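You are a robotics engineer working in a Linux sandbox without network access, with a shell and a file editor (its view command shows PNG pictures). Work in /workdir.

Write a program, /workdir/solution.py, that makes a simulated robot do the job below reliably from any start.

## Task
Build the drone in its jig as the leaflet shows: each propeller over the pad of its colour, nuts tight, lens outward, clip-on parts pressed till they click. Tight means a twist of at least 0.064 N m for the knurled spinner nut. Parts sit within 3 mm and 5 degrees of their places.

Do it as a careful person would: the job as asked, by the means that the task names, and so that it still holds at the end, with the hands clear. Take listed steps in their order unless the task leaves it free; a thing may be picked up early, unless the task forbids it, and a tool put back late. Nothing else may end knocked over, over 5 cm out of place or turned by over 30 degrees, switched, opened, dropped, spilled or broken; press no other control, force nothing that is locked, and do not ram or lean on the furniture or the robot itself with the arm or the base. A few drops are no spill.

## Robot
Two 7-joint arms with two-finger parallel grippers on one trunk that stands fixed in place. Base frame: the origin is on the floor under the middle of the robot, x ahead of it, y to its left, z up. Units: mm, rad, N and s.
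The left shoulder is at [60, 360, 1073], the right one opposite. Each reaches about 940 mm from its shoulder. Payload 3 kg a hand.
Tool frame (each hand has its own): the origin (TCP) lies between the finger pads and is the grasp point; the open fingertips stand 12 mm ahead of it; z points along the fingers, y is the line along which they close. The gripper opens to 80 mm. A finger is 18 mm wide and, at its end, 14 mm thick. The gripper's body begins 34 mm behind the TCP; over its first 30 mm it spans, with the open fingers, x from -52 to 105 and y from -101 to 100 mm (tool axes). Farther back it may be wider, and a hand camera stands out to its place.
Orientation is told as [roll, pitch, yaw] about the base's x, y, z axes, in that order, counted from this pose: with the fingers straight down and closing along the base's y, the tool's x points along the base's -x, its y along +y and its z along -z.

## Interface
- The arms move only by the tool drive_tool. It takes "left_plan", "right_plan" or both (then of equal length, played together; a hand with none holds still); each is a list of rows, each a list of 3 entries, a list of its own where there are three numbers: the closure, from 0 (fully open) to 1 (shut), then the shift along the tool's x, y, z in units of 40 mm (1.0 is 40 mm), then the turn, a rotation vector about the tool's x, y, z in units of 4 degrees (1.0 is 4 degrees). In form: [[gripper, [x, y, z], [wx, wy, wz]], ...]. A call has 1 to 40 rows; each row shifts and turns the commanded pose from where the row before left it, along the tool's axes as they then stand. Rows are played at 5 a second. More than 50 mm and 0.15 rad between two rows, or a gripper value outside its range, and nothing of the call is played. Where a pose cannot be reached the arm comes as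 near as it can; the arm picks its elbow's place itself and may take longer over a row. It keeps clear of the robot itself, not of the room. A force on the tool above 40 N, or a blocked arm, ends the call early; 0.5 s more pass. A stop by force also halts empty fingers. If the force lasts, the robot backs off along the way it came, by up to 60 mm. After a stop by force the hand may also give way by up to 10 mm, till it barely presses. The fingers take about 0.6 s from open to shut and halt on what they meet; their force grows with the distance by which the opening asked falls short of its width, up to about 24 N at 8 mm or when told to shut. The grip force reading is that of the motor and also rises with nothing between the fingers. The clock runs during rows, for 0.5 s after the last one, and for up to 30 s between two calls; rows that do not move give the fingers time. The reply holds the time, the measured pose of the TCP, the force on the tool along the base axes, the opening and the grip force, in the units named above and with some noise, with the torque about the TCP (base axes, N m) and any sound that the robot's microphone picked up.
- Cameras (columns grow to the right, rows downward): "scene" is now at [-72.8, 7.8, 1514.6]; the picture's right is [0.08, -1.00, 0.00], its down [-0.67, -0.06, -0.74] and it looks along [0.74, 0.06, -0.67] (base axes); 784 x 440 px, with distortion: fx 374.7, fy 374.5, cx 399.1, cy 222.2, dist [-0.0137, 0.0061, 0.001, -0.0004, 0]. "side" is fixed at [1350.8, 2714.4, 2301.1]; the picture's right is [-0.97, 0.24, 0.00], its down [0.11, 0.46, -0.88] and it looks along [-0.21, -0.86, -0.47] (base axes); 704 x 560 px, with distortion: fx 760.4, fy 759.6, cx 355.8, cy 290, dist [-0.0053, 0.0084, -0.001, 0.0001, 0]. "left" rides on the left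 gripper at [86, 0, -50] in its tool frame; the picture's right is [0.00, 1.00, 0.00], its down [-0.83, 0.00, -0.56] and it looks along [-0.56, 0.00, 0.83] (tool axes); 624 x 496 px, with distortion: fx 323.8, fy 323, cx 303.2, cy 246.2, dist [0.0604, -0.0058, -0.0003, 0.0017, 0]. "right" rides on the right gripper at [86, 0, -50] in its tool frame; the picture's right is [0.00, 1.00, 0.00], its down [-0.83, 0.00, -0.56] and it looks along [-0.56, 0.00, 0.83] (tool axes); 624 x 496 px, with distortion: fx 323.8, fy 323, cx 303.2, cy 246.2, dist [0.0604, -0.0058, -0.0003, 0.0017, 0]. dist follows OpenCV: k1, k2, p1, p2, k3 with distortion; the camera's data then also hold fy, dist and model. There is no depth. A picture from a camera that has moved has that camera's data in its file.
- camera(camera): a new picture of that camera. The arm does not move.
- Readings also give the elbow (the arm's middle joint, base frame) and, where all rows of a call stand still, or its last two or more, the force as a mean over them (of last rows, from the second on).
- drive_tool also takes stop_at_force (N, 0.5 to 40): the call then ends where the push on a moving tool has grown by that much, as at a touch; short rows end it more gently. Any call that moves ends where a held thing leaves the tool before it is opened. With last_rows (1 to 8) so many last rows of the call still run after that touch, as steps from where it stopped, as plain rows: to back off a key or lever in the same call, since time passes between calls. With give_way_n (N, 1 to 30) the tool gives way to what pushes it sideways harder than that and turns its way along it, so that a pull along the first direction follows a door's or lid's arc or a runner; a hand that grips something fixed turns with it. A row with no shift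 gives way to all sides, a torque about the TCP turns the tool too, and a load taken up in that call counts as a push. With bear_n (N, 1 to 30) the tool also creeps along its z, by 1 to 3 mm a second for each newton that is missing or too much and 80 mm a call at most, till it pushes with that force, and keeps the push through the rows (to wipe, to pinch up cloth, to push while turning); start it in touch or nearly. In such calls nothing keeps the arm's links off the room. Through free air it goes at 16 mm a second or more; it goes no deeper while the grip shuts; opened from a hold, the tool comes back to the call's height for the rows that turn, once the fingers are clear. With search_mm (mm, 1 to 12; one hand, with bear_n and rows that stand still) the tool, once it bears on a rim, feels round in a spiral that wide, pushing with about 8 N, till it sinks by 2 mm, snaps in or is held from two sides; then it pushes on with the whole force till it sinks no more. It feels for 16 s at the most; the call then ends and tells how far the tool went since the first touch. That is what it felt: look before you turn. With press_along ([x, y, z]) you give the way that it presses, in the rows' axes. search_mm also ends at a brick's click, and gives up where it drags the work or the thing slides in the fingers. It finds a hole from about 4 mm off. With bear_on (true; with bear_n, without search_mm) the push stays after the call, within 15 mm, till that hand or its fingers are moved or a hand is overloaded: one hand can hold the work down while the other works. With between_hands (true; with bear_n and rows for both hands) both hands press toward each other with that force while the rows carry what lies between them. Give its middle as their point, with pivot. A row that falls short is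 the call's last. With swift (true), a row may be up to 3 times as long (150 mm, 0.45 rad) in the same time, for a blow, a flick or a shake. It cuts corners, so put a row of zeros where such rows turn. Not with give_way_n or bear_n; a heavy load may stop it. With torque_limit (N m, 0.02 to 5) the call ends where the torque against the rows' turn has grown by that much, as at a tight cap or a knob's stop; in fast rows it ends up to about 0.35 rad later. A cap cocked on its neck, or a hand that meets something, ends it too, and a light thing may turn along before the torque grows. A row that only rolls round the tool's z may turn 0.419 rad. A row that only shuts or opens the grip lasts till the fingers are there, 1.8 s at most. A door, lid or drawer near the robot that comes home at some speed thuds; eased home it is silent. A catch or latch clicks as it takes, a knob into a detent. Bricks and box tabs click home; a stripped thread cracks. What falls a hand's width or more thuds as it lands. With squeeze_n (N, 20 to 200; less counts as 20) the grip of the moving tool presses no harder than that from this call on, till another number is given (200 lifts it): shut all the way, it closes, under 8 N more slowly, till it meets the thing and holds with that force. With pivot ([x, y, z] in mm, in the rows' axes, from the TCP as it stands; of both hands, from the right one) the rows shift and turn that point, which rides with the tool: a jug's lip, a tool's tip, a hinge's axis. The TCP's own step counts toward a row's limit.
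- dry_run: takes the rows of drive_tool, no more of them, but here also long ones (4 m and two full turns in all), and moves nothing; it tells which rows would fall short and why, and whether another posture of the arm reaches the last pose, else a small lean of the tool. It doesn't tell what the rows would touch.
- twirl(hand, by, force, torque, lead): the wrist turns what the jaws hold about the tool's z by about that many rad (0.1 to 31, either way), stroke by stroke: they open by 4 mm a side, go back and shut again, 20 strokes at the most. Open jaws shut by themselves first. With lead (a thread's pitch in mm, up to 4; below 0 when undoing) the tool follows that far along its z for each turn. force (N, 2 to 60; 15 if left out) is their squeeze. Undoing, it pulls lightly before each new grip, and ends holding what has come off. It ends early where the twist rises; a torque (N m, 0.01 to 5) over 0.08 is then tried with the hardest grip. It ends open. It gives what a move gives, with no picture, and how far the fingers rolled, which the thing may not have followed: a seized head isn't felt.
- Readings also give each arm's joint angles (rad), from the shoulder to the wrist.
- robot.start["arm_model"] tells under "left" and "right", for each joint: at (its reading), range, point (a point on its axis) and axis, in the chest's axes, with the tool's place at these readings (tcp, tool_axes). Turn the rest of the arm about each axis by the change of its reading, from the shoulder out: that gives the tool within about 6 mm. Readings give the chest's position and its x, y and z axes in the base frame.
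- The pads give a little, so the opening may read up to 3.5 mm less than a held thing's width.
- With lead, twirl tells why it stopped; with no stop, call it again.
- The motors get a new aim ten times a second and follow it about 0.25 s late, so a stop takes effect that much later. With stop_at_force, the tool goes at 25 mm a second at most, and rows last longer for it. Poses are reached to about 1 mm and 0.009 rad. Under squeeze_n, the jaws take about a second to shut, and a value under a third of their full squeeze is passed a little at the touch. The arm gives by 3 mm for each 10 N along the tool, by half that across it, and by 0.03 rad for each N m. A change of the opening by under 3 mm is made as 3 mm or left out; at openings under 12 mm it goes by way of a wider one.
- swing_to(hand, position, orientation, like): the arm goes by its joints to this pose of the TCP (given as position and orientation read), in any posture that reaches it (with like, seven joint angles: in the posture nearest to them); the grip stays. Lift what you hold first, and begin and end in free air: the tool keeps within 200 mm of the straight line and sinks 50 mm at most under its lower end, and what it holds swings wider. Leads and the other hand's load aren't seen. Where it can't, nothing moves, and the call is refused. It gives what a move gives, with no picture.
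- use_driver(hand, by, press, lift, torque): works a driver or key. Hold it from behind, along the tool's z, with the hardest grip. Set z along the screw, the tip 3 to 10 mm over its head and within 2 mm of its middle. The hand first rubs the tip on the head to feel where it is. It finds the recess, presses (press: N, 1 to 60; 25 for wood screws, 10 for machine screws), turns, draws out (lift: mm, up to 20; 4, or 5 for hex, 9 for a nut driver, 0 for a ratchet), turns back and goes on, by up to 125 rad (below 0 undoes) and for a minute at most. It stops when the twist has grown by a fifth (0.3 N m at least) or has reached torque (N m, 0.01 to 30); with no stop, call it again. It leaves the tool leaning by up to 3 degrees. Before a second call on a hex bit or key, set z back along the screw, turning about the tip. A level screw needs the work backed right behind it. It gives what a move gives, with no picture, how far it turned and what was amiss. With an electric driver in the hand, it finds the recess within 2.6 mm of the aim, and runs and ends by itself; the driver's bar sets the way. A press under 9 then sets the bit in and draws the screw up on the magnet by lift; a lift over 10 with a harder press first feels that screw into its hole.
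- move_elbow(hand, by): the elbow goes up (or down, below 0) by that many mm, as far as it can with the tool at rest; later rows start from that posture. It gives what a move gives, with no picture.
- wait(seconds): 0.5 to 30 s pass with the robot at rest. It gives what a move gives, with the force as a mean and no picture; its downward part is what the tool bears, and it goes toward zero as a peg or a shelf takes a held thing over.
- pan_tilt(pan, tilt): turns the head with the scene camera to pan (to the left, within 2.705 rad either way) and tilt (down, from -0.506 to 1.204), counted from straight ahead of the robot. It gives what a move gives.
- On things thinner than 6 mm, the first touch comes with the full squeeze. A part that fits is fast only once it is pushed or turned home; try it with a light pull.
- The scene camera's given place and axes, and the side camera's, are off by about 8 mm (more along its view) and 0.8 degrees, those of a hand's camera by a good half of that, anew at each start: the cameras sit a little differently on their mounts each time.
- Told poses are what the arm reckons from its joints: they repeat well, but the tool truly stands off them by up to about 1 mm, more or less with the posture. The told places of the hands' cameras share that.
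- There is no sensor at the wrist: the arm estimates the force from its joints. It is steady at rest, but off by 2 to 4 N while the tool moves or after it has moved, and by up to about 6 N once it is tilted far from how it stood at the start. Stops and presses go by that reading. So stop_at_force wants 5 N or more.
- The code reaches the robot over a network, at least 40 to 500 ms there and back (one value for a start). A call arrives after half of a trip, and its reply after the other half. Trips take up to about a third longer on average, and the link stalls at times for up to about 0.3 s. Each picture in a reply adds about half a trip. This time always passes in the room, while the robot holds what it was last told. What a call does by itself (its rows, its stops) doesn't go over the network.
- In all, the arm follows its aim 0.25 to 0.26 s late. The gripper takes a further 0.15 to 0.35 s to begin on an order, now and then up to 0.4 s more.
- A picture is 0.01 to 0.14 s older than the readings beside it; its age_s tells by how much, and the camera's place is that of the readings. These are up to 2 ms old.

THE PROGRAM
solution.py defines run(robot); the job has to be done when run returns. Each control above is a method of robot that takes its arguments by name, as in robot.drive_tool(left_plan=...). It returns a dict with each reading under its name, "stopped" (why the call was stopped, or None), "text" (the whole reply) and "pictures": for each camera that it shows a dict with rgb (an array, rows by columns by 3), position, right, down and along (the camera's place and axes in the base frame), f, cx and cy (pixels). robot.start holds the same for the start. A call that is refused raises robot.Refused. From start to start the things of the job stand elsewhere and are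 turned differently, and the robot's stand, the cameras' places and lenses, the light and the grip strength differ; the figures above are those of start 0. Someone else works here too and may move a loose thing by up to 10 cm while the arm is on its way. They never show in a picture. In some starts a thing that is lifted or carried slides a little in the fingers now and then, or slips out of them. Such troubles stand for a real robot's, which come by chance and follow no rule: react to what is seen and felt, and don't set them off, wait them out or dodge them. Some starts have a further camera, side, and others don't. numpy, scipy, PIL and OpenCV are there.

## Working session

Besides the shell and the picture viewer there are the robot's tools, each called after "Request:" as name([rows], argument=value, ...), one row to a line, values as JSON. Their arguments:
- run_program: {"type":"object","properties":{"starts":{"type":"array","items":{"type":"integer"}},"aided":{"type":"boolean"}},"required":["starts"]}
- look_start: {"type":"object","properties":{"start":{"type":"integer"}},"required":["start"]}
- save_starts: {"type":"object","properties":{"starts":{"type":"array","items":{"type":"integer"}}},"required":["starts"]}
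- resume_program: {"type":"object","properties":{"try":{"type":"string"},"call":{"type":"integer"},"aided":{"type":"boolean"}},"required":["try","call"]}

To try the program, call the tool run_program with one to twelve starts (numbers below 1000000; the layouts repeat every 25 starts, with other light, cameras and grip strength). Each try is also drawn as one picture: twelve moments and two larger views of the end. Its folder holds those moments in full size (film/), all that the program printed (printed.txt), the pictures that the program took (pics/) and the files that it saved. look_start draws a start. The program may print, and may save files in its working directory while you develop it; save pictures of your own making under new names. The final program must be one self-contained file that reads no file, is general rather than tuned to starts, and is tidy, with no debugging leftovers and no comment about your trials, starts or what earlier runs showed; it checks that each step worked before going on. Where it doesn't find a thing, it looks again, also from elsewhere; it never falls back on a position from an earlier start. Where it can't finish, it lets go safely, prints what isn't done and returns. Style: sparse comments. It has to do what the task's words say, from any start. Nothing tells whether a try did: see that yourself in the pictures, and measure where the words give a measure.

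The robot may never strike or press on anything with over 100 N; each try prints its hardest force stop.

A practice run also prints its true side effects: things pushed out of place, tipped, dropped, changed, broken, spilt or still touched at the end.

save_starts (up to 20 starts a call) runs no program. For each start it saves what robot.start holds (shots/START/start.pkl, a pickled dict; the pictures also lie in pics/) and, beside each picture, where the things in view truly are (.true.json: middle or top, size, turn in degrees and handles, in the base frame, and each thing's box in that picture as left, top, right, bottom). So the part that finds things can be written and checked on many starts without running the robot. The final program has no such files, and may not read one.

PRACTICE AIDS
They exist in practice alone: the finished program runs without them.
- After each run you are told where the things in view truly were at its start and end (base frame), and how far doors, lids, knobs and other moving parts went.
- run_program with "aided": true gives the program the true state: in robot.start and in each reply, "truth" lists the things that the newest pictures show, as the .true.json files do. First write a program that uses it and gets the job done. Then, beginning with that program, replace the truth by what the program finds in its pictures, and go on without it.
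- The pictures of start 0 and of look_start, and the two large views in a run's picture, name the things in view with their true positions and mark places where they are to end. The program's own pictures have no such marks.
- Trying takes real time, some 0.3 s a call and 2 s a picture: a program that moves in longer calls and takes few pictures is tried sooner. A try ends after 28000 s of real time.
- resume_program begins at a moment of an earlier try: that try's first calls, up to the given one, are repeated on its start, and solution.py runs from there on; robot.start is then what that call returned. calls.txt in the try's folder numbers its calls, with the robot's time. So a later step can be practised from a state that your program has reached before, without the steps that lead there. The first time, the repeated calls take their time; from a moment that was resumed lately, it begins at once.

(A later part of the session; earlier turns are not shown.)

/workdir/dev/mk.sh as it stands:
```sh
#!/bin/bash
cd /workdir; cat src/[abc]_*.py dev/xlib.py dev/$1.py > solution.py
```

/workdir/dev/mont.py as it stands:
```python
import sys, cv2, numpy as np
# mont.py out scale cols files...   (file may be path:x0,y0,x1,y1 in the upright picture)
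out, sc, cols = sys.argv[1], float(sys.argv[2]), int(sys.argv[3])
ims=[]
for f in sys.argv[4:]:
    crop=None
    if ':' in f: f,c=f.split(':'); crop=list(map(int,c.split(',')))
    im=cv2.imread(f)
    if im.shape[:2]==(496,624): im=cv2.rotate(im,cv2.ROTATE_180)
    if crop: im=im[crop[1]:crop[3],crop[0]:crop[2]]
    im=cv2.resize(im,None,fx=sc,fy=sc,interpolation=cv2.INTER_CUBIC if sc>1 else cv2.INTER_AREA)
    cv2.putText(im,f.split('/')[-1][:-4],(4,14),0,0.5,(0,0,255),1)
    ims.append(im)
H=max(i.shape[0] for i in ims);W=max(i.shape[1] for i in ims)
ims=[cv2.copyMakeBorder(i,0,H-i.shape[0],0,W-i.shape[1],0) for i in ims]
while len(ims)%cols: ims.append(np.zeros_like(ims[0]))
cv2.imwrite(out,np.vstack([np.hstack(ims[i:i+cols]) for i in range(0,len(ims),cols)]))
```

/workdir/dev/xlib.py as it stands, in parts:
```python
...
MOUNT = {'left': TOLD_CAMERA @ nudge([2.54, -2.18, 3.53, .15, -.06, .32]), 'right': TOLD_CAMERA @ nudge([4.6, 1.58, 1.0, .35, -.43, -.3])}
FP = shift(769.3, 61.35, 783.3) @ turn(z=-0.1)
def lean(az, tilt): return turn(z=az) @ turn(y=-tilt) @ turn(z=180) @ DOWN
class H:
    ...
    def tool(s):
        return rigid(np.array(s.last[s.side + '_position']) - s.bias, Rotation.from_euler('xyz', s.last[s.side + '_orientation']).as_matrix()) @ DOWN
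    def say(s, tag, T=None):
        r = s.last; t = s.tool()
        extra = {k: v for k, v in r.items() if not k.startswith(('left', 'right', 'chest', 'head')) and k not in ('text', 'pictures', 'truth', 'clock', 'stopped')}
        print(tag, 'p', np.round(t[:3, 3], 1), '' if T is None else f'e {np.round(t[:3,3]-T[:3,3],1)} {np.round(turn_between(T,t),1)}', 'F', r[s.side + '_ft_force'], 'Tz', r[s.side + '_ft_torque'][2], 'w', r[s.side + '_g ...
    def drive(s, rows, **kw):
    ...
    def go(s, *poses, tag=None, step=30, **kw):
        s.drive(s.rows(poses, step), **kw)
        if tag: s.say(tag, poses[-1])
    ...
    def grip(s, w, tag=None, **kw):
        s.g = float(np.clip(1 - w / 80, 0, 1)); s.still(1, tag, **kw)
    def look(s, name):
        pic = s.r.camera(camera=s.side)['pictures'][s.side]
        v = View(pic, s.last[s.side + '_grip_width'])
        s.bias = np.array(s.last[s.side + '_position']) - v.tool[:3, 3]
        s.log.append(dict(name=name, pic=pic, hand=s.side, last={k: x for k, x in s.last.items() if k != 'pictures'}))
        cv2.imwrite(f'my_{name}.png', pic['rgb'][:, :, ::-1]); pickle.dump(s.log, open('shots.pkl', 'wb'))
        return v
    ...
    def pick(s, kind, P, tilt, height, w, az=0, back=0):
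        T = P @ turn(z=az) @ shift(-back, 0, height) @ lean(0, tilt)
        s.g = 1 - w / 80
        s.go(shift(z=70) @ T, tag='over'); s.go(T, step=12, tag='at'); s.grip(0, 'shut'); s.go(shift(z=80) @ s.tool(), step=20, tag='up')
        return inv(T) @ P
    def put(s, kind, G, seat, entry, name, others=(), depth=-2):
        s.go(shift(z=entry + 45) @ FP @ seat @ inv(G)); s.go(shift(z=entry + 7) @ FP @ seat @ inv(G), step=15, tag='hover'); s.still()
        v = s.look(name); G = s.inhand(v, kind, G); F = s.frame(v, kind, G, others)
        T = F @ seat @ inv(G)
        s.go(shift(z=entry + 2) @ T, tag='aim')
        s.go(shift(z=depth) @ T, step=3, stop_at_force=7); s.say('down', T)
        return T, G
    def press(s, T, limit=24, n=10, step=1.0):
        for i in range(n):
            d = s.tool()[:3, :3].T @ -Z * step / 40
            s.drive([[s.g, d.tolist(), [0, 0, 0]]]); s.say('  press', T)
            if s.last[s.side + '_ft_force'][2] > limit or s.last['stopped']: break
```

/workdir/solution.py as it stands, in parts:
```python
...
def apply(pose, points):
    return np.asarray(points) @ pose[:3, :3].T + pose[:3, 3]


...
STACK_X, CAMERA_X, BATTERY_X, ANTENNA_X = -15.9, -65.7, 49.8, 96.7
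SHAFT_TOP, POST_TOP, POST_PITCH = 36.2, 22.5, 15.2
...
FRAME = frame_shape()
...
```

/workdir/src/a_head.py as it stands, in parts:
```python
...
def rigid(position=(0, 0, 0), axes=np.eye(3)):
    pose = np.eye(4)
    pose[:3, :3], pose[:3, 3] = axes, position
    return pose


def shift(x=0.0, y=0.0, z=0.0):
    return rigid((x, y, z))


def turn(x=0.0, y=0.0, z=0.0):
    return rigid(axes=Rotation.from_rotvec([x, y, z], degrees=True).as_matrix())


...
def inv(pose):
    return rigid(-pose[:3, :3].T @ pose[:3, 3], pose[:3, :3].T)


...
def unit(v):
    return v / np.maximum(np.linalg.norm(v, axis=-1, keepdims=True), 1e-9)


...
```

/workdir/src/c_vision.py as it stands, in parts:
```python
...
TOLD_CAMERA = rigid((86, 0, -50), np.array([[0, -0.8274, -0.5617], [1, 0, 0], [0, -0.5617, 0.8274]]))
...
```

View /workdir/v/m.png

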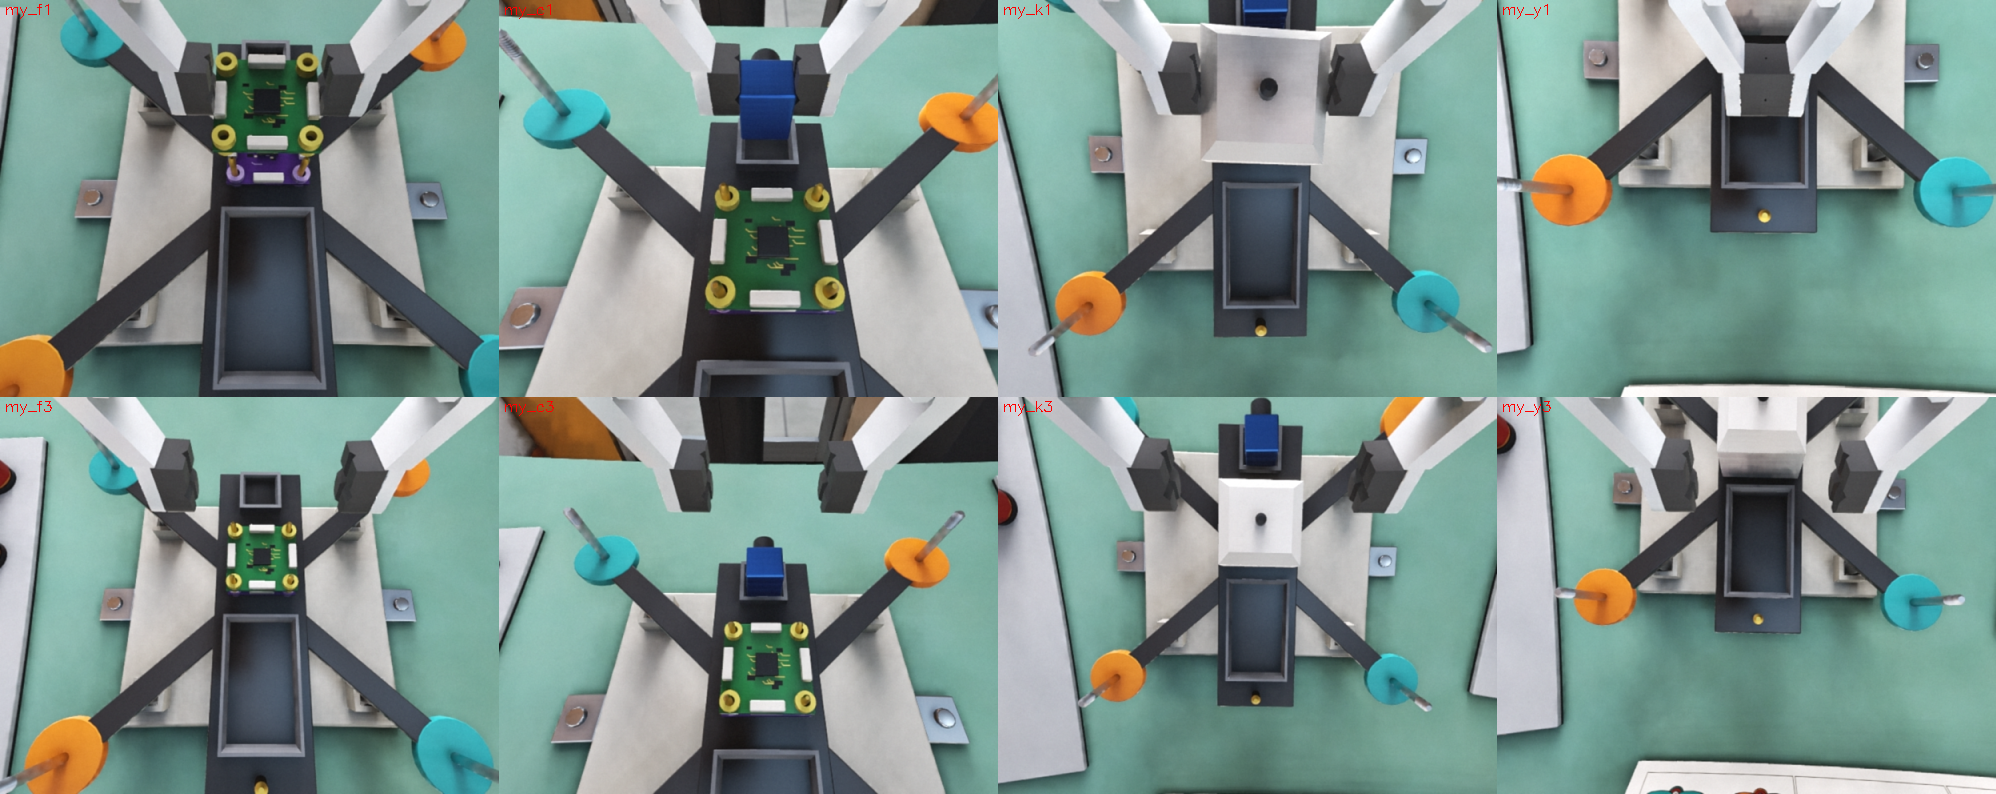

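View /workdir/runs/006_start0/film.png

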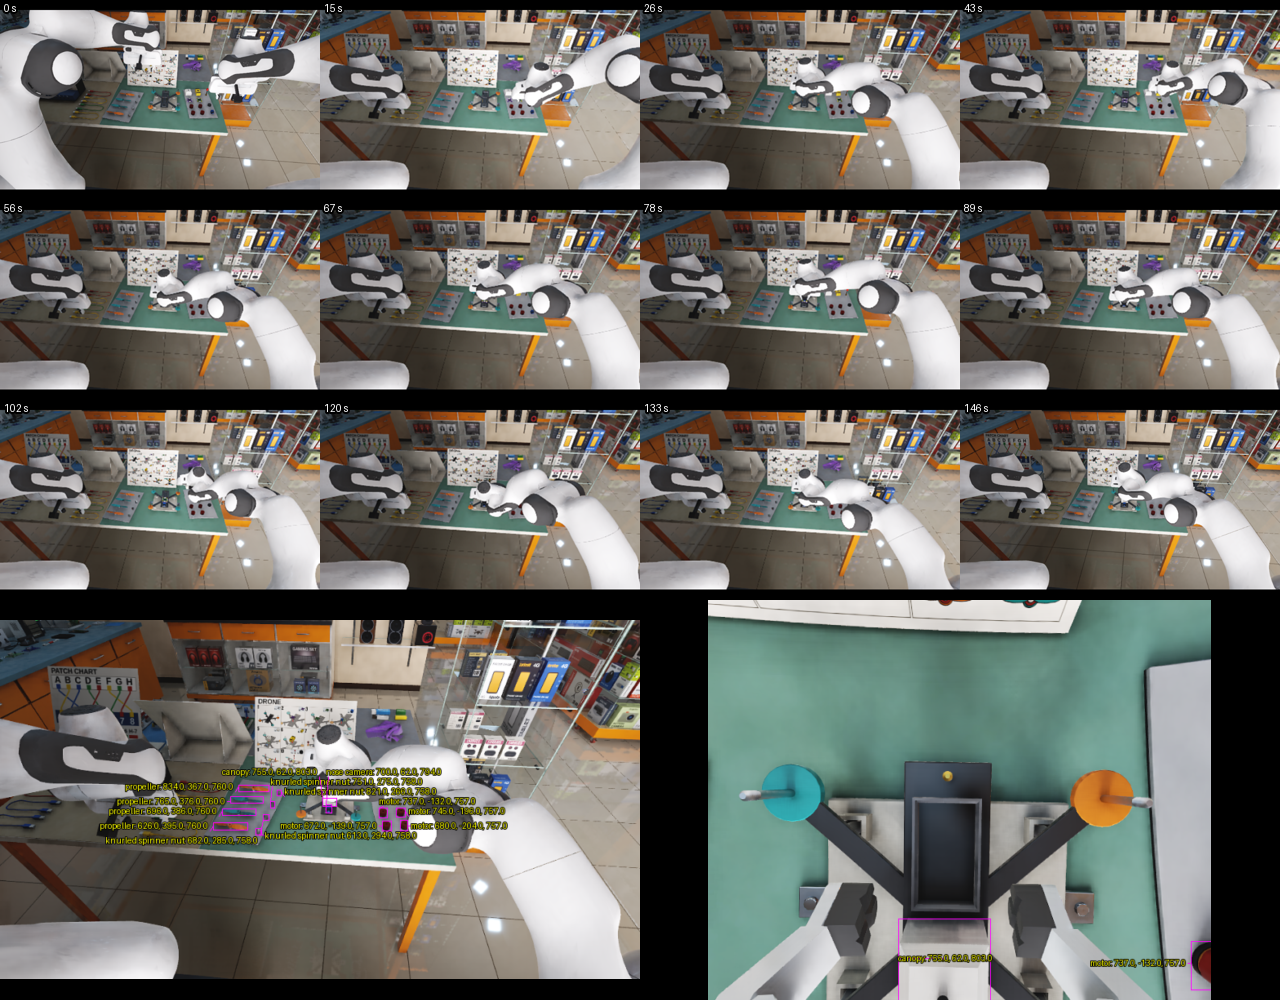

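```bash
cd /workdir
ls runs/006_start0/film; cat runs/006_start0/calls.txt | awk '{printf "%s:%s:%s  ", $1,$2,substr($4,1,3)}'; python3 - <<'EOF'
import cv2,glob,numpy as np
fs=sorted(glob.glob('/workdir/runs/006_start0/film/*.png'))
ims=[cv2.resize(cv2.imread(f)[120:300,330:600],None,fx=3.4,fy=3.4,interpolation=cv2.INTER_CUBIC) for f in fs[7:11]]
cv2.imwrite('/workdir/v/m.png',np.vstack([np.hstack(ims[:2]),np.hstack(ims[2:])]))
EOF
```

```text
00_0s.png
01_15s.png
02_26s.png
03_43s.png
04_56s.png
05_67s.png
06_78s.png
07_89s.png
08_102s.png
09_120s.png
10_133s.png
11_146s.png
1:0.1:cam  2:3.5:dri  3:9.1:dri  4:9.9:dri  5:10.7:dri  6:11.5:dri  7:12.3:dri  8:13.1:dri  9:13.9:dri  10:14.6:dri  11:15.4:dri  12:16.4:dri  13:17.4:dri  14:19.4:dri  15:21.1:dri  16:22.8:dri  17:24.2:dri  18:26.2:dri  19:27.4:dri  20:28.2:dri  21:28.3:cam  22:29.1:dri  23:31.5:dri  24:34.1:dri  25:36.7:dri  26:36.8:cam  27:39.1:dri  28:40.1:dri  29:40.9:dri  30:40.9:cam  31:43.4:dri  32:45.2:dri  33:46.9:dri  34:48.3:dri  35:50.6:dri  36:51.8:dri  37:52.6:dri  38:52.7:cam  39:53.7:dri  40:55.8:dri  41:56.6:dri  42:57.4:dri  43:58.2:dri  44:59.0:dri  45:59.7:dri  46:60.5:dri  47:61.3:dri  48:62.1:dri  49:62.9:dri  50:63.7:dri  51:63.8:cam  52:66.0:dri  53:67.2:dri  54:67.3:cam  55:70.5:dri  56:72.2:dri  57:73.4:dri  58:74.8:dri  59:77.8:dri  60:79.1:dri  61:79.9:dri  62:80.0:cam  63:80.9:dri  64:82.4:dri  65:83.2:dri  66:84.0:dri  67:84.8:dri  68:85.6:dri  69:86.4:dri  70:87.1:dri  71:87.9:dri  72:88.7:dri  73:89.5:dri  74:90.3:dri  75:90.3:cam  76:92.0:dri  77:93.0:dri  78:93.1:cam  79:96.3:dri  80:98.1:dri  81:100.0:dri  82:101.5:dri  83:103.7:dri  84:105.7:dri  85:106.5:dri  86:106.5:cam  87:107.5:dri  88:109.4:dri  89:110.1:dri  90:110.9:dri  91:111.7:dri  92:112.5:dri  93:113.3:dri  94:114.3:dri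  95:115.0:dri  96:115.8:dri  97:116.6:dri  98:117.4:dri  99:117.5:cam  100:119.5:dri  101:120.6:dri  102:120.7:cam  103:123.4:dri  104:125.2:dri  105:126.3:dri  106:127.9:dri  107:130.4:dri  108:131.6:dri  109:132.4:dri  110:132.4:cam  111:133.4:dri  112:134.8:dri  113:135.6:dri  114:136.4:dri  115:137.2:dri  116:137.9:dri  117:138.7:dri  118:139.5:dri  119:140.3:dri  120:141.1:dri  121:142.0:dri  122:142.7:dri  123:142.8:cam  124:144.9:dri  125:146.0:dri  126:146.1:cam  
```

View /workdir/v/m.png

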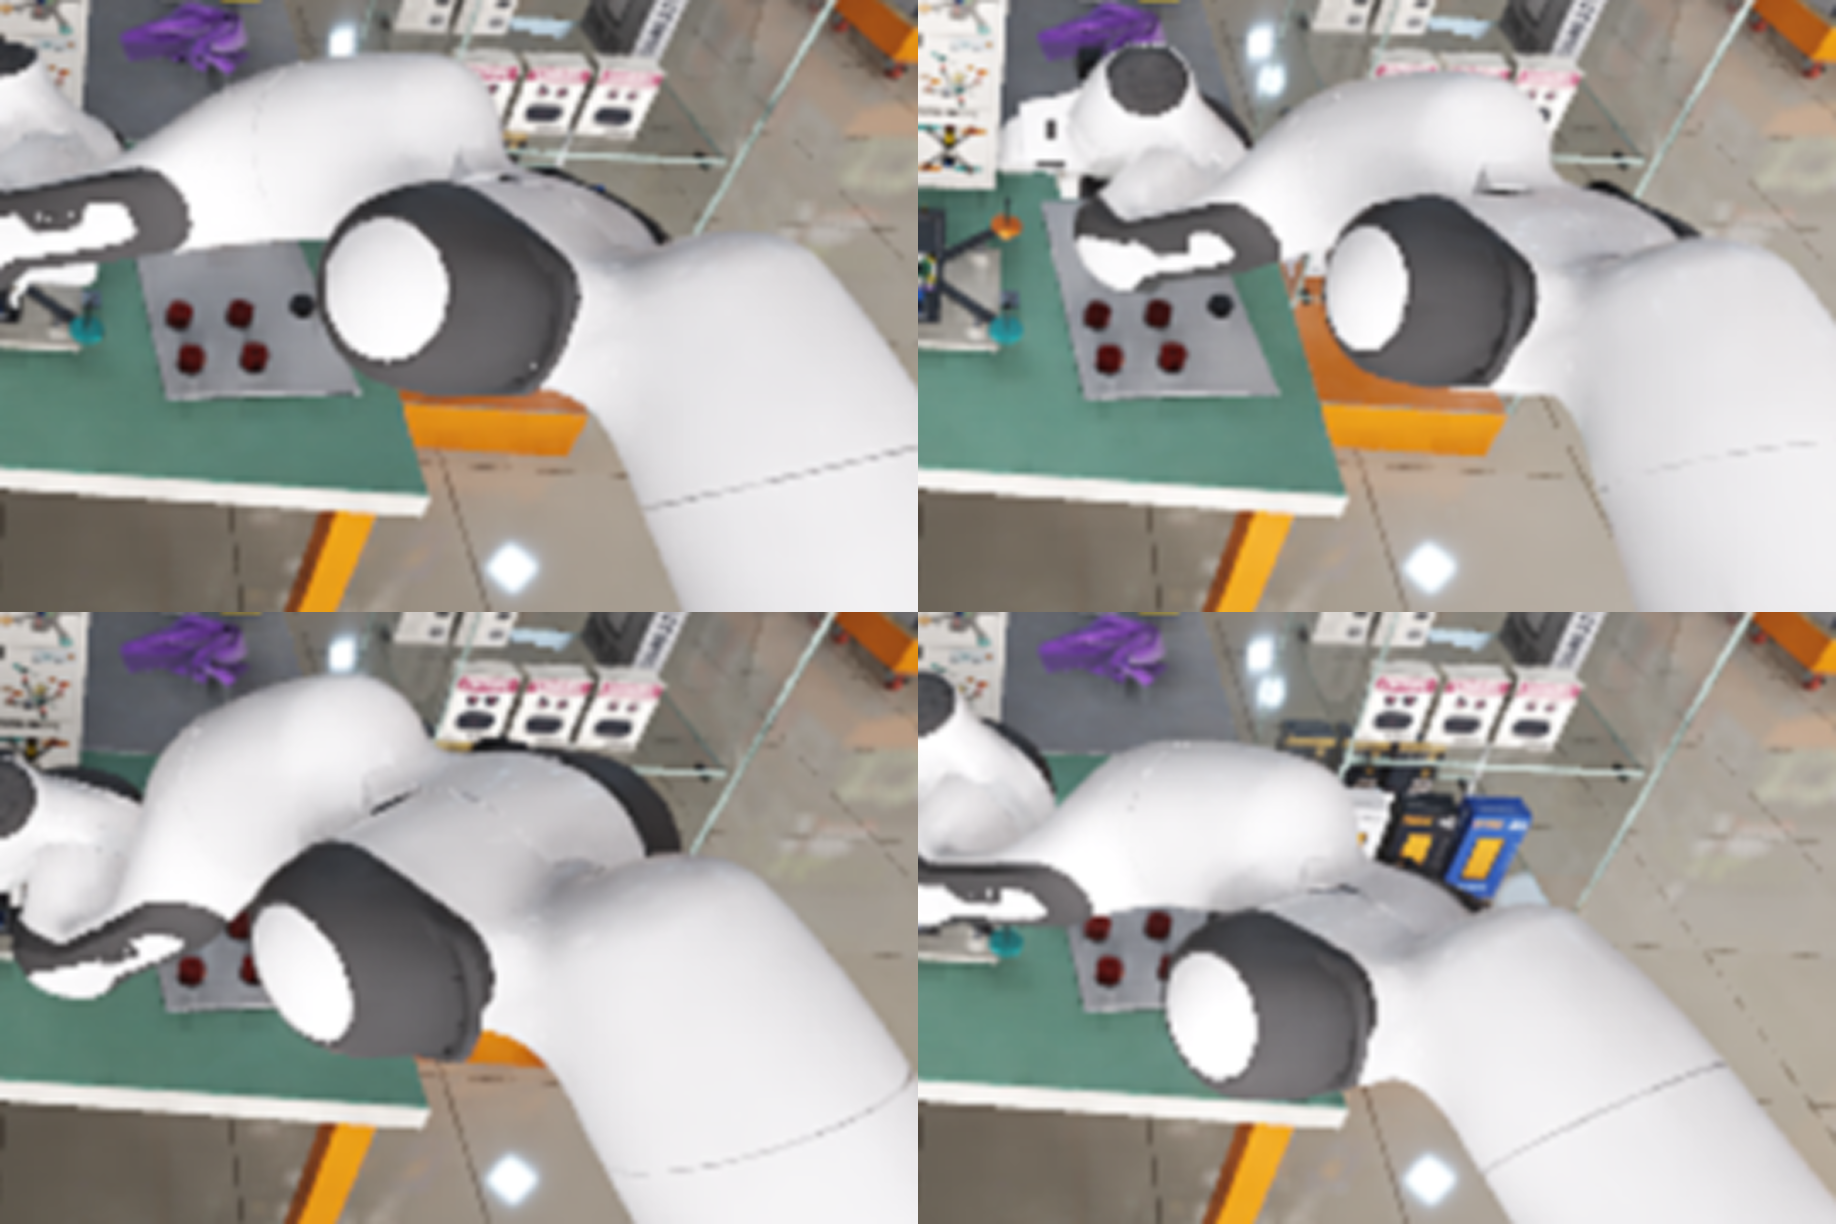

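```bash
cd /workdir && cat > dev/ex5.py <<'EOF'
def aim(eye, at, roll=0):
    f = unit(np.array(at, float) - eye); r = unit(np.cross(f, Z)); d = np.cross(f, r)
    return rigid(eye, np.array([-r, -d, f]).T) @ turn(z=roll) @ inv(TOLD_CAMERA)
def run(robot):
    log = []; R = H(robot, 'right', log); L = H(robot, 'left', log); R.g = 1 - 64 / 80
    print(robot.start['right_ft_force'], robot.start['right_ft_torque'])
    L.go(aim(np.array([700, 260., 900]), (850, -40, 800)), tag='L'); L.look('l1')
    R.last = L.last; R.look('r1')
    for i in range(5):
        R.go(shift(z=5) @ R.tool(), tag='up'); print(R.last['right_ft_torque'])
    L.last = R.last; L.look('l2')
EOF
dev/mk.sh ex5
```

```text
(no output)
```

Request:
resume_program(try="006_start0", call=80)

```text
start 0: the program ran to its end; ended at 106 s after 9 calls; force stops 0; side effects: wdr frame is still touched; picture: runs/007_start0/film.png
truly, at the start (base frame, mm): motor middle [672.0, -139.0, 757.0], turned -83.0 degrees; propeller middle [626.0, 395.0, 760.0], turned -98.0 degrees; motor middle [680.0, -204.0, 757.0], turned -83.0 degrees; propeller middle [696.0, 386.0, 760.0], turned -98.0 degrees; motor middle [737.0, -132.0, 757.0], turned -83.0 degrees; propeller middle [765.0, 376.0, 760.0], turned -98.0 degrees; motor middle [745.0, -196.0, 757.0], turned -83.0 degrees; propeller middle [834.0, 367.0, 760.0], turned -98.0 degrees; power board middle [811.0, -123.0, 752.0], turned -83.0 degrees; flight board middle [820.0, -197.0, 752.0], turned -83.0 degrees; knurled spinner nut middle [613.0, 294.0, 758.0], turned -98.0 degrees; knurled spinner nut middle [682.0, 285.0, 758.0], turned -98.0 degrees; knurled spinner nut middle [751.0, 275.0, 758.0], turned -98.0 degrees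; knurled spinner nut middle [821.0, 266.0, 758.0], turned -98.0 degrees; nose camera middle [689.0, -273.0, 758.0], turned -83.0 degrees; canopy middle [896.0, -116.0, 767.0], turned -83.0 degrees
truly, at the end (base frame, mm): motor middle [672.0, -139.0, 757.0], turned -83.0 degrees; propeller middle [626.0, 395.0, 760.0], turned -98.0 degrees; motor middle [680.0, -204.0, 757.0], turned -83.0 degrees; propeller middle [696.0, 386.0, 760.0], turned -98.0 degrees; motor middle [737.0, -132.0, 757.0], turned -83.0 degrees; propeller middle [765.0, 376.0, 760.0], turned -98.0 degrees; motor middle [745.0, -196.0, 757.0], turned -83.0 degrees; propeller middle [834.0, 367.0, 760.0], turned -98.0 degrees; power board middle [756.0, 63.0, 790.0], turned -90.0 degrees; flight board middle [757.0, 63.0, 798.0], turned -90.0 degrees; knurled spinner nut middle [613.0, 294.0, 758.0], turned -98.0 degrees; knurled spinner nut middle [682.0, 285.0, 758.0], turned -98.0 degrees; knurled spinner nut middle [751.0, 275.0, 758.0], turned -98.0 degrees; knurled spinner nut middle [821.0, 266.0, 758.0], turned -98.0 degrees; nose camera middle [701.0, 62.0, 800.0], turned -90.0 degrees; canopy middle [896.0, -116.0, 767.0], turned -83.0 degrees
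[-7.0, -1.7, 21.1] [1.97, 0.51, -0.07]
L p [744.5 171.7 916.2] e [ 0.6 -0.4  0.5] [ 0.1  0.2 -0.1] F [1.1, -2.5, -1.8] Tz -0.08 w 80.0 0.1 q7 -1.754  
up p [ 890.2 -114.2  781. ] e [-0.5 -0.5 -4.6] [-0.4 -0.3 -0.4] F [-8.6, -1.1, 14.7] Tz -0.12 w 64.4 0.1 q7 -2.431  
[1.5, 0.04, -0.12]
up p [ 889.9 -114.6  782.5] e [-0.3 -0.4 -3.5] [-0.5 -0.  -0.5] F [-8.6, -0.5, 10.2] Tz -0.19 w 64.4 0.0 q7 -2.424  
[1.05, -0.3, -0.19]
up p [ 889.2 -115.2  784. ] e [-0.7 -0.6 -3.5] [-0.7 -0.1 -0.5] F [-6.5, -2.2, 4.9] Tz -0.15 w 64.4 0.1 q7 -2.412  
[0.73, 0.11, -0.15]
up p [ 889.3 -114.8  785.8] e [ 0.1  0.4 -3.2] [-0.6 -0.1 -0.5] F [-7.0, -2.2, 1.1] Tz -0.11 w 64.4 0.1 q7 -2.41  
[0.35, 0.03, -0.11]
up p [ 889.9 -115.1  790.7] e [ 0.6 -0.3 -0.1] [-0.5 -0.1  0.1] F [-4.3, -0.3, -0.2] Tz -0.47 w 64.4 0.0 q7 -2.402  
[0.34, 0.02, -0.47]
```

```bash
cd /workdir/runs/007_start0; python3 ../../dev/mont.py ../../v/m.png 1.5 2 my_l1.png my_l2.png
```

```text
(no output)
```

View /workdir/v/m.png

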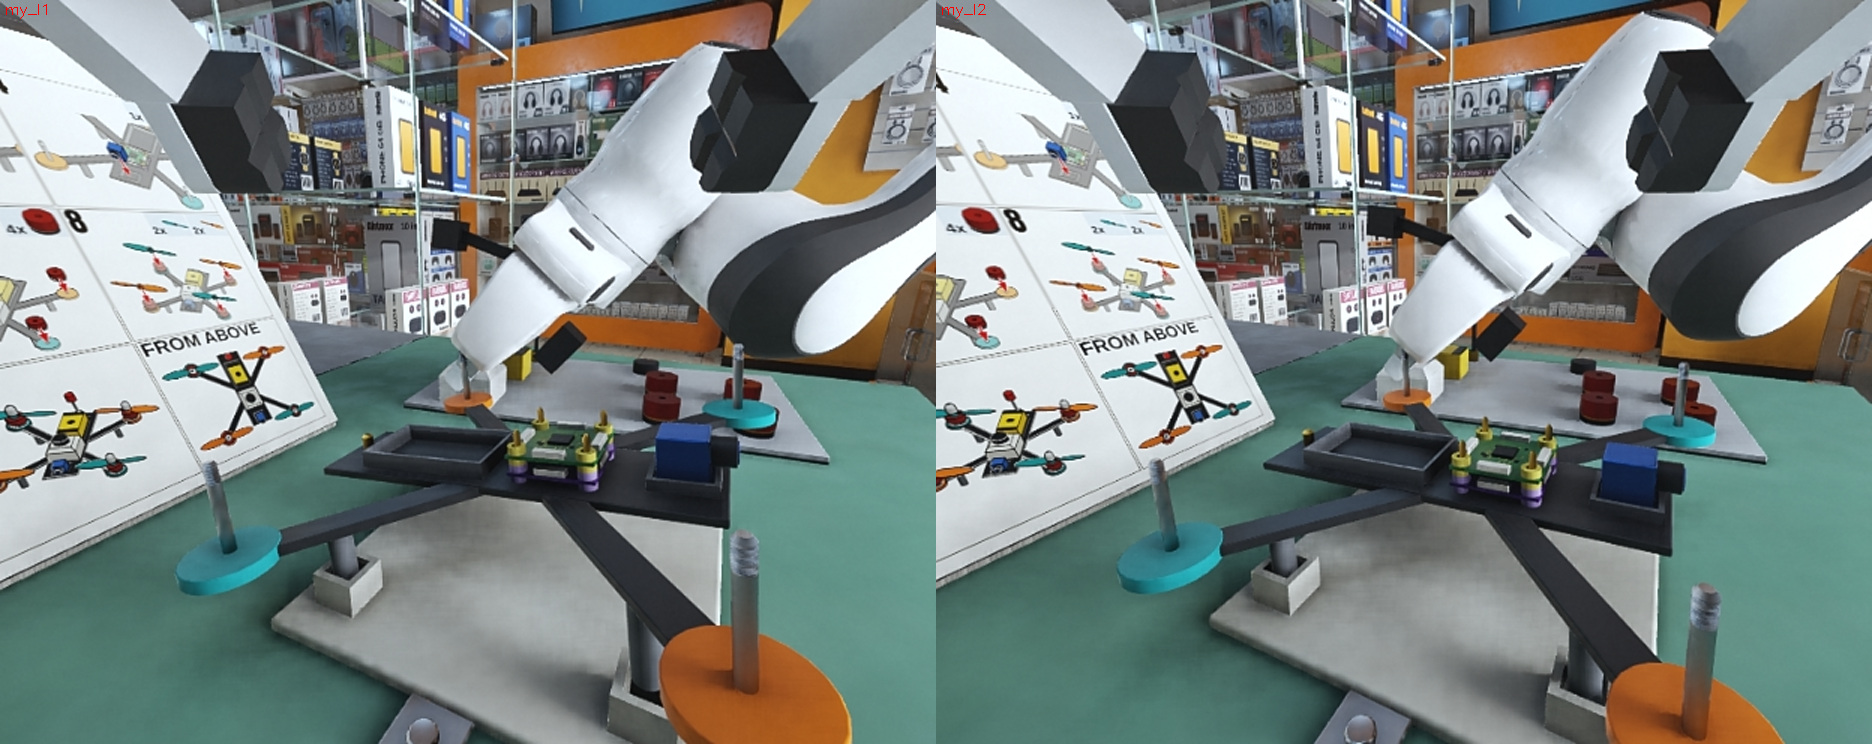

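```bash
cd /workdir
python3 - <<'EOF'
s=open('/workdir/dev/xlib.py').read()
s=s.replace("k not in ('text', 'pictures', 'truth', 'clock', 'stopped')","k not in ('text', 'pictures', 'truth', 'clock', 'stopped', 'stops so far')")
s=s.replace("'Tz', r[s.side + '_ft_torque'][2]","'T', r[s.side + '_ft_torque']")
s=s.replace("FP = shift(769.3, 61.35, 783.3) @ turn(z=-0.1)","FP = shift(769.8, 62.3, 782.2) @ turn(z=-0.1)")
s+='''
def aim(eye, at, roll=0):
    eye = np.array(eye, float); f = unit(np.array(at, float) - eye); r = unit(np.cross(f, Z)); d = np.cross(f, r)
    return rigid(eye, np.array([-r, -d, f]).T) @ turn(z=roll) @ inv(TOLD_CAMERA)
'''
open('/workdir/dev/xlib.py','w').write(s)
EOF
cat > dev/ex6.py <<'EOF'
def run(robot):
    log = []; R = H(robot, 'right', log); L = H(robot, 'left', log); R.g = 1
    R.bias = np.array([0.4, -1.7, 0.1]); T = R.tool(); R.say('start')
    R.press(T, limit=34, n=14)
    print(R.last['text'].replace('\n', ' | ')[-200:])
    R.go(shift(z=8) @ R.tool(), tag='ease'); R.grip(40, 'open'); R.go(shift(z=60) @ R.tool()); R.look('c3')
    done = [('power board', shift(STACK_X)), ('flight board', shift(STACK_X, 0, 8)), ('nose camera', shift(CAMERA_X))]
    def part(kind, P, tilt, height, w, seat, entry, name, back=0, az=0):
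        G = R.pick(kind, shift(*P, 748.6) @ turn(z=6.8), tilt, height, w, back=back, az=az)
        T, G = R.put(kind, G, seat, entry, name + '1', done, depth=0)
        R.press(T, limit=33, n=14, step=2)
        R.look(name + '2'); R.grip(w, 'open'); R.go(shift(z=60) @ R.tool()); R.look(name + '3')
        done.append((kind, seat))
    part('canopy', (895.2, -114.8), 34, 24, 64, shift(STACK_X), POST_TOP, 'k', -10)
EOF
dev/mk.sh ex6; python3 - <<'EOF'
exec(open('/workdir/solution.py').read())
def W(T,side=-1):
    z=T[:3,2]; d=T[:3,3]-207*z-np.array([60,360*side,1073]); a=d@z; b=np.linalg.norm(d-a*z); return np.hypot(a,b-88)
P=shift(895.2,-114.8,748.6)@turn(z=6.8)
for t,h,bk in ((34,24,-10),(30,24,10),(28,24,14),(50,24,-14),(60,24,-10),(60,20,-15),(70,18,-15)):
    T=P@shift(-bk,0,h)@lean(0,t)
    print(t,h,bk,W(T),np.round(apply(inv(T),apply(FP,[[84.6,-94.6,36.2],[84.6,-94.6,0]])),1), np.round(apply(inv(T)@P,[[0,0,39],[-17,0,33]]),1))
EOF
```

```text
34 24 -10 715.0057221876484 [[ -8.3 -86.6 -60.9]
 [-28.6 -86.6 -30.8]] [[  0.1  -0.  -18. ]
 [-17.4  -0.  -22.6]]
30 24 10 701.5425154531002 [[  4.8 -86.6 -50.1]
 [-13.3 -86.6 -18.8]] [[ 16.2  -0.   -8. ]
 [ -1.6  -0.  -11.3]]
28 24 14 700.9755505092727 [[  6.6 -86.6 -48.4]
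 [-10.4 -86.6 -16.4]] [[19.4 -0.  -6.7]
 [ 1.6 -0.  -9.4]]
50 24 -14 708.9661258689521 [[  6.2 -86.6 -63.9]
 [-21.5 -86.6 -40.6]] [[  2.5   0.  -20.4]
 [-13.    0.  -29.5]]
60 24 -10 708.8324414231124 [[ 19.2 -86.6 -58.3]
 [-12.1 -86.6 -40.2]] [[  8.   -0.  -16.2]
 [ -5.7  -0.  -27.9]]
60 20 -15 714.8992221428458 [[ 20.2 -86.6 -64.7]
 [-11.2 -86.6 -46.6]] [[  9.   -0.  -22.5]
 [ -4.7  -0.  -34.2]]
70 18 -15 720.7388616060341 [[ 33.  -86.6 -60.9]
 [ -1.  -86.6 -48.5]] [[ 14.6  -0.  -21.3]
 [  3.2  -0.  -35.2]]
```

```bash
cd /workdir && sed -i "s/part('canopy', (895.2, -114.8), 34, 24, 64, shift(STACK_X), POST_TOP, 'k', -10)/part('canopy', (896, -115.8), 30, 47, 24, shift(STACK_X), POST_TOP, 'k', 0, 16)\n    part('battery', (904.8, -192.2), 25, 33, 50, shift(BATTERY_X), 8.4, 'y', 22)/" dev/ex6.py && python3 - <<'EOF'
s=open('/workdir/dev/xlib.py').read()
s=s.replace("s.go(T, step=12, tag='at'); s.grip","s.go(shift(z=8) @ T, step=12, stop_at_force=8); s.go(T, step=3, tag='at', stop_at_force=6); s.look(kind[:3] + '0'); s.grip")
s=s.replace("T = F @ seat @ inv(G)\n        s.go(shift(z=entry + 2) @ T, tag='aim')","T = F @ seat @ inv(G)\n        s.go(shift(z=entry + 2) @ T, tag='aim')")
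s=s.replace("s.go(shift(z=entry + 45) @ FP @ seat @ inv(G));","s.go(shift(z=max(entry + 45, 60)) @ FP @ seat @ inv(G));")
s=s.replace("s.go(shift(z=80) @ s.tool(), step=20, tag='up')","s.go(shift(z=100) @ s.tool(), step=20, tag='up')")
s=s.replace("s.go(shift(z=70) @ T, tag='over')","s.go(shift(z=90) @ T, tag='over')")
open('/workdir/dev/xlib.py','w').write(s)
EOF
dev/mk.sh ex6; python3 - <<'EOF'
exec(open('/workdir/solution.py').read())
def W(T,side=-1):
    z=T[:3,2]; d=T[:3,3]-207*z-np.array([60,360*side,1073]); a=d@z; b=np.linalg.norm(d-a*z); return np.hypot(a,b-88)
P=shift(895.2,-114.8,748.6)@turn(z=6.8)
T=P@turn(z=16)@shift(0,0,47)@lean(0,30)
print(W(T),np.round(apply(inv(T),apply(FP,[[84.6,-94.6,36.2]])),1))
P=shift(904.8,-192.2,748.6)@turn(z=6.8); T=P@shift(-22,0,33)@lean(0,25)
print(W(T),W(FP@shift(BATTERY_X)@inv(P)@T),np.round(apply(inv(T),[[886.7-8,-256.6,748.6+64],[886.7+8,-256.6,748.6+64]]),1))
EOF
```

```text
705.6419698672189 [[  6.3 -91.8 -22.7]]
686.9593684305944 700.2382647233538 [[  2.6  60.9 -33. ]
 [ 17.   62.8 -26.3]]
```

Request:
resume_program(try="006_start0", call=74)

```text
start 0: the program ran to its end; ended at 170 s after 75 calls; force stops 0; side effects: none; picture: runs/008_start0/film.png
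truly, at the start (base frame, mm): motor middle [672.0, -139.0, 757.0], turned -83.0 degrees; propeller middle [626.0, 395.0, 760.0], turned -98.0 degrees; motor middle [680.0, -204.0, 757.0], turned -83.0 degrees; propeller middle [696.0, 386.0, 760.0], turned -98.0 degrees; motor middle [737.0, -132.0, 757.0], turned -83.0 degrees; propeller middle [765.0, 376.0, 760.0], turned -98.0 degrees; motor middle [745.0, -196.0, 757.0], turned -83.0 degrees; propeller middle [834.0, 367.0, 760.0], turned -98.0 degrees; power board middle [811.0, -123.0, 752.0], turned -83.0 degrees; flight board middle [820.0, -197.0, 752.0], turned -83.0 degrees; knurled spinner nut middle [613.0, 294.0, 758.0], turned -98.0 degrees; knurled spinner nut middle [682.0, 285.0, 758.0], turned -98.0 degrees; knurled spinner nut middle [751.0, 275.0, 758.0], turned -98.0 degrees; knurled spinner nut middle [821.0, 266.0, 758.0], turned -98.0 degrees; nose camera middle [689.0, -273.0, 758.0], turned -83.0 degrees; canopy middle [896.0, -116.0, 767.0], turned -83.0 degrees
truly, at the end (base frame, mm): motor middle [672.0, -139.0, 757.0], turned -83.0 degrees; propeller middle [626.0, 395.0, 760.0], turned -98.0 degrees; motor middle [680.0, -204.0, 757.0], turned -83.0 degrees; propeller middle [696.0, 386.0, 760.0], turned -98.0 degrees; motor middle [737.0, -132.0, 757.0], turned -83.0 degrees; propeller middle [765.0, 376.0, 760.0], turned -98.0 degrees; motor middle [745.0, -196.0, 757.0], turned -83.0 degrees; propeller middle [834.0, 367.0, 760.0], turned -98.0 degrees; power board middle [754.0, 63.0, 786.0], turned -90.0 degrees; flight board middle [754.0, 63.0, 794.0], turned -90.0 degrees; knurled spinner nut middle [613.0, 294.0, 758.0], turned -98.0 degrees; knurled spinner nut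 middle [682.0, 285.0, 758.0], turned -98.0 degrees; knurled spinner nut middle [751.0, 275.0, 758.0], turned -98.0 degrees; knurled spinner nut middle [821.0, 266.0, 758.0], turned -98.0 degrees; nose camera middle [700.0, 63.0, 793.0], turned -90.0 degrees; canopy middle [755.0, 63.0, 802.0], turned -90.0 degrees
 -0.1] F [-2.4, -1.4, -1.6] T [0.27, -0.25, -0.2] w 33.5 24.1 q7 -2.248  
down p [798.   63.5 821. ] e [0.4 0.1 6.7] [-0.2  0.1  0. ] F [-2.6, -0.2, -0.5] T [0.0, -0.19, -0.26] w 33.5 23.6 q7 -2.248 stopped in row 4 (right hand): the force on the tool changed by as much as was asked; the commanded pose now lies on the row's line, as far along as the tool got {'stopped in row 4 (right hand)': "the force on the tool changed by as much as was asked; the commanded pose now lies on the row's line, as far along as the tool got"}
  press p [798.   63.5 821. ] e [0.4 0.1 6.7] [-0.   0.1  0. ] F [-3.8, -1.1, 2.9] T [-0.04, -0.16, -0.26] w 33.5 23.9 q7 -2.248  
  press p [798.   63.6 820.8] e [0.4 0.2 6.5] [-0.   0.3 -0. ] F [-5.8, -2.4, 5.8] T [-0.02, -0.24, -0.26] w 33.5 23.9 q7 -2.244  
  press p [798.1  63.7 820.6] e [0.5 0.3 6.3] [-0.1  0.4  0.1] F [-6.6, -2.4, 7.0] T [-0.09, -0.3, -0.26] w 33.5 23.9 q7 -2.241  
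  press p [798.2  63.8 820.3] e [0.6 0.4 6. ] [-0.1  0.5  0.1] F [-8.2, -3.5, 9.7] T [-0.04, -0.32, -0.35] w 33.5 24.1 q7 -2.239  
  press p [797.8  63.6 819.1] e [0.2 0.2 4.8] [-0.1  0.6  0.1] F [-6.3, -3.0, 10.9] T [-0.19, -0.39, -0.27] w 33.5 23.7 q7 -2.236  
  press p [797.7  63.7 818.5] e [0.1 0.3 4.2] [-0.1  0.5  0.1] F [-10.7, -4.4, 13.7] T [-0.22, -0.34, -0.33] w 33.5 23.6 q7 -2.238  
  press p [797.5  63.6 815.6] e [-0.1  0.2  1.3] [-0.2  0.4  0.1] F [-9.4, -2.9, 12.1] T [-0.12, -0.25, -0.41] w 33.7 23.9 q7 -2.236  {'heard': 'snap'}
  press p [797.5  63.5 815.6] e [-0.1  0.1  1.3] [-0.1  0.4  0.2] F [-11.6, -4.4, 15.7] T [-0.11, -0.13, -0.42] w 33.5 24.3 q7 -2.238  
  press p [797.5  63.5 815.6] e [-0.1  0.1  1.3] [-0.   0.4  0.2] F [-12.8, -5.6, 18.6] T [-0.13, -0.03, -0.38] w 33.5 23.8 q7 -2.238  
  press p [797.6  63.5 815.6] e [-0.   0.1  1.3] [-0.   0.4  0.2] F [-14.4, -6.4, 21.1] T [-0.15, -0.02, -0.39] w 33.5 24.3 q7 -2.239  
  press p [797.6  63.5 815.6] e [-0.   0.1  1.3] [-0.   0.4  0.2] F [-15.5, -7.3, 24.3] T [-0.17, 0.05, -0.43] w 33.5 24.2 q7 -2.239  
  press p [797.6  63.6 815.5] e [-0.   0.2  1.2] [-0.   0.4  0.2] F [-16.9, -8.2, 27.2] T [-0.21, 0.07, -0.41] w 33.5 24.0 q7 -2.239  
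  press p [798.1  63.6 815. ] e [0.5 0.2 0.7] [-0.   0.5  0.2] F [-16.1, -8.0, 28.9] T [-0.18, 0.06, -0.52] w 33.7 23.2 q7 -2.241  
  press p [798.4  63.6 814.6] e [0.8 0.2 0.3] [0.  0.7 0.2] F [-15.8, -8.2, 31.5] T [-0.2, 0.03, -0.5] w 33.8 23.5 q7 -2.238  
open p [798.3  63.8 814. ]  F [-3.2, 1.2, 0.8] T [-0.05, -0.15, -0.41] w 49.7 0.1 q7 -2.232
```

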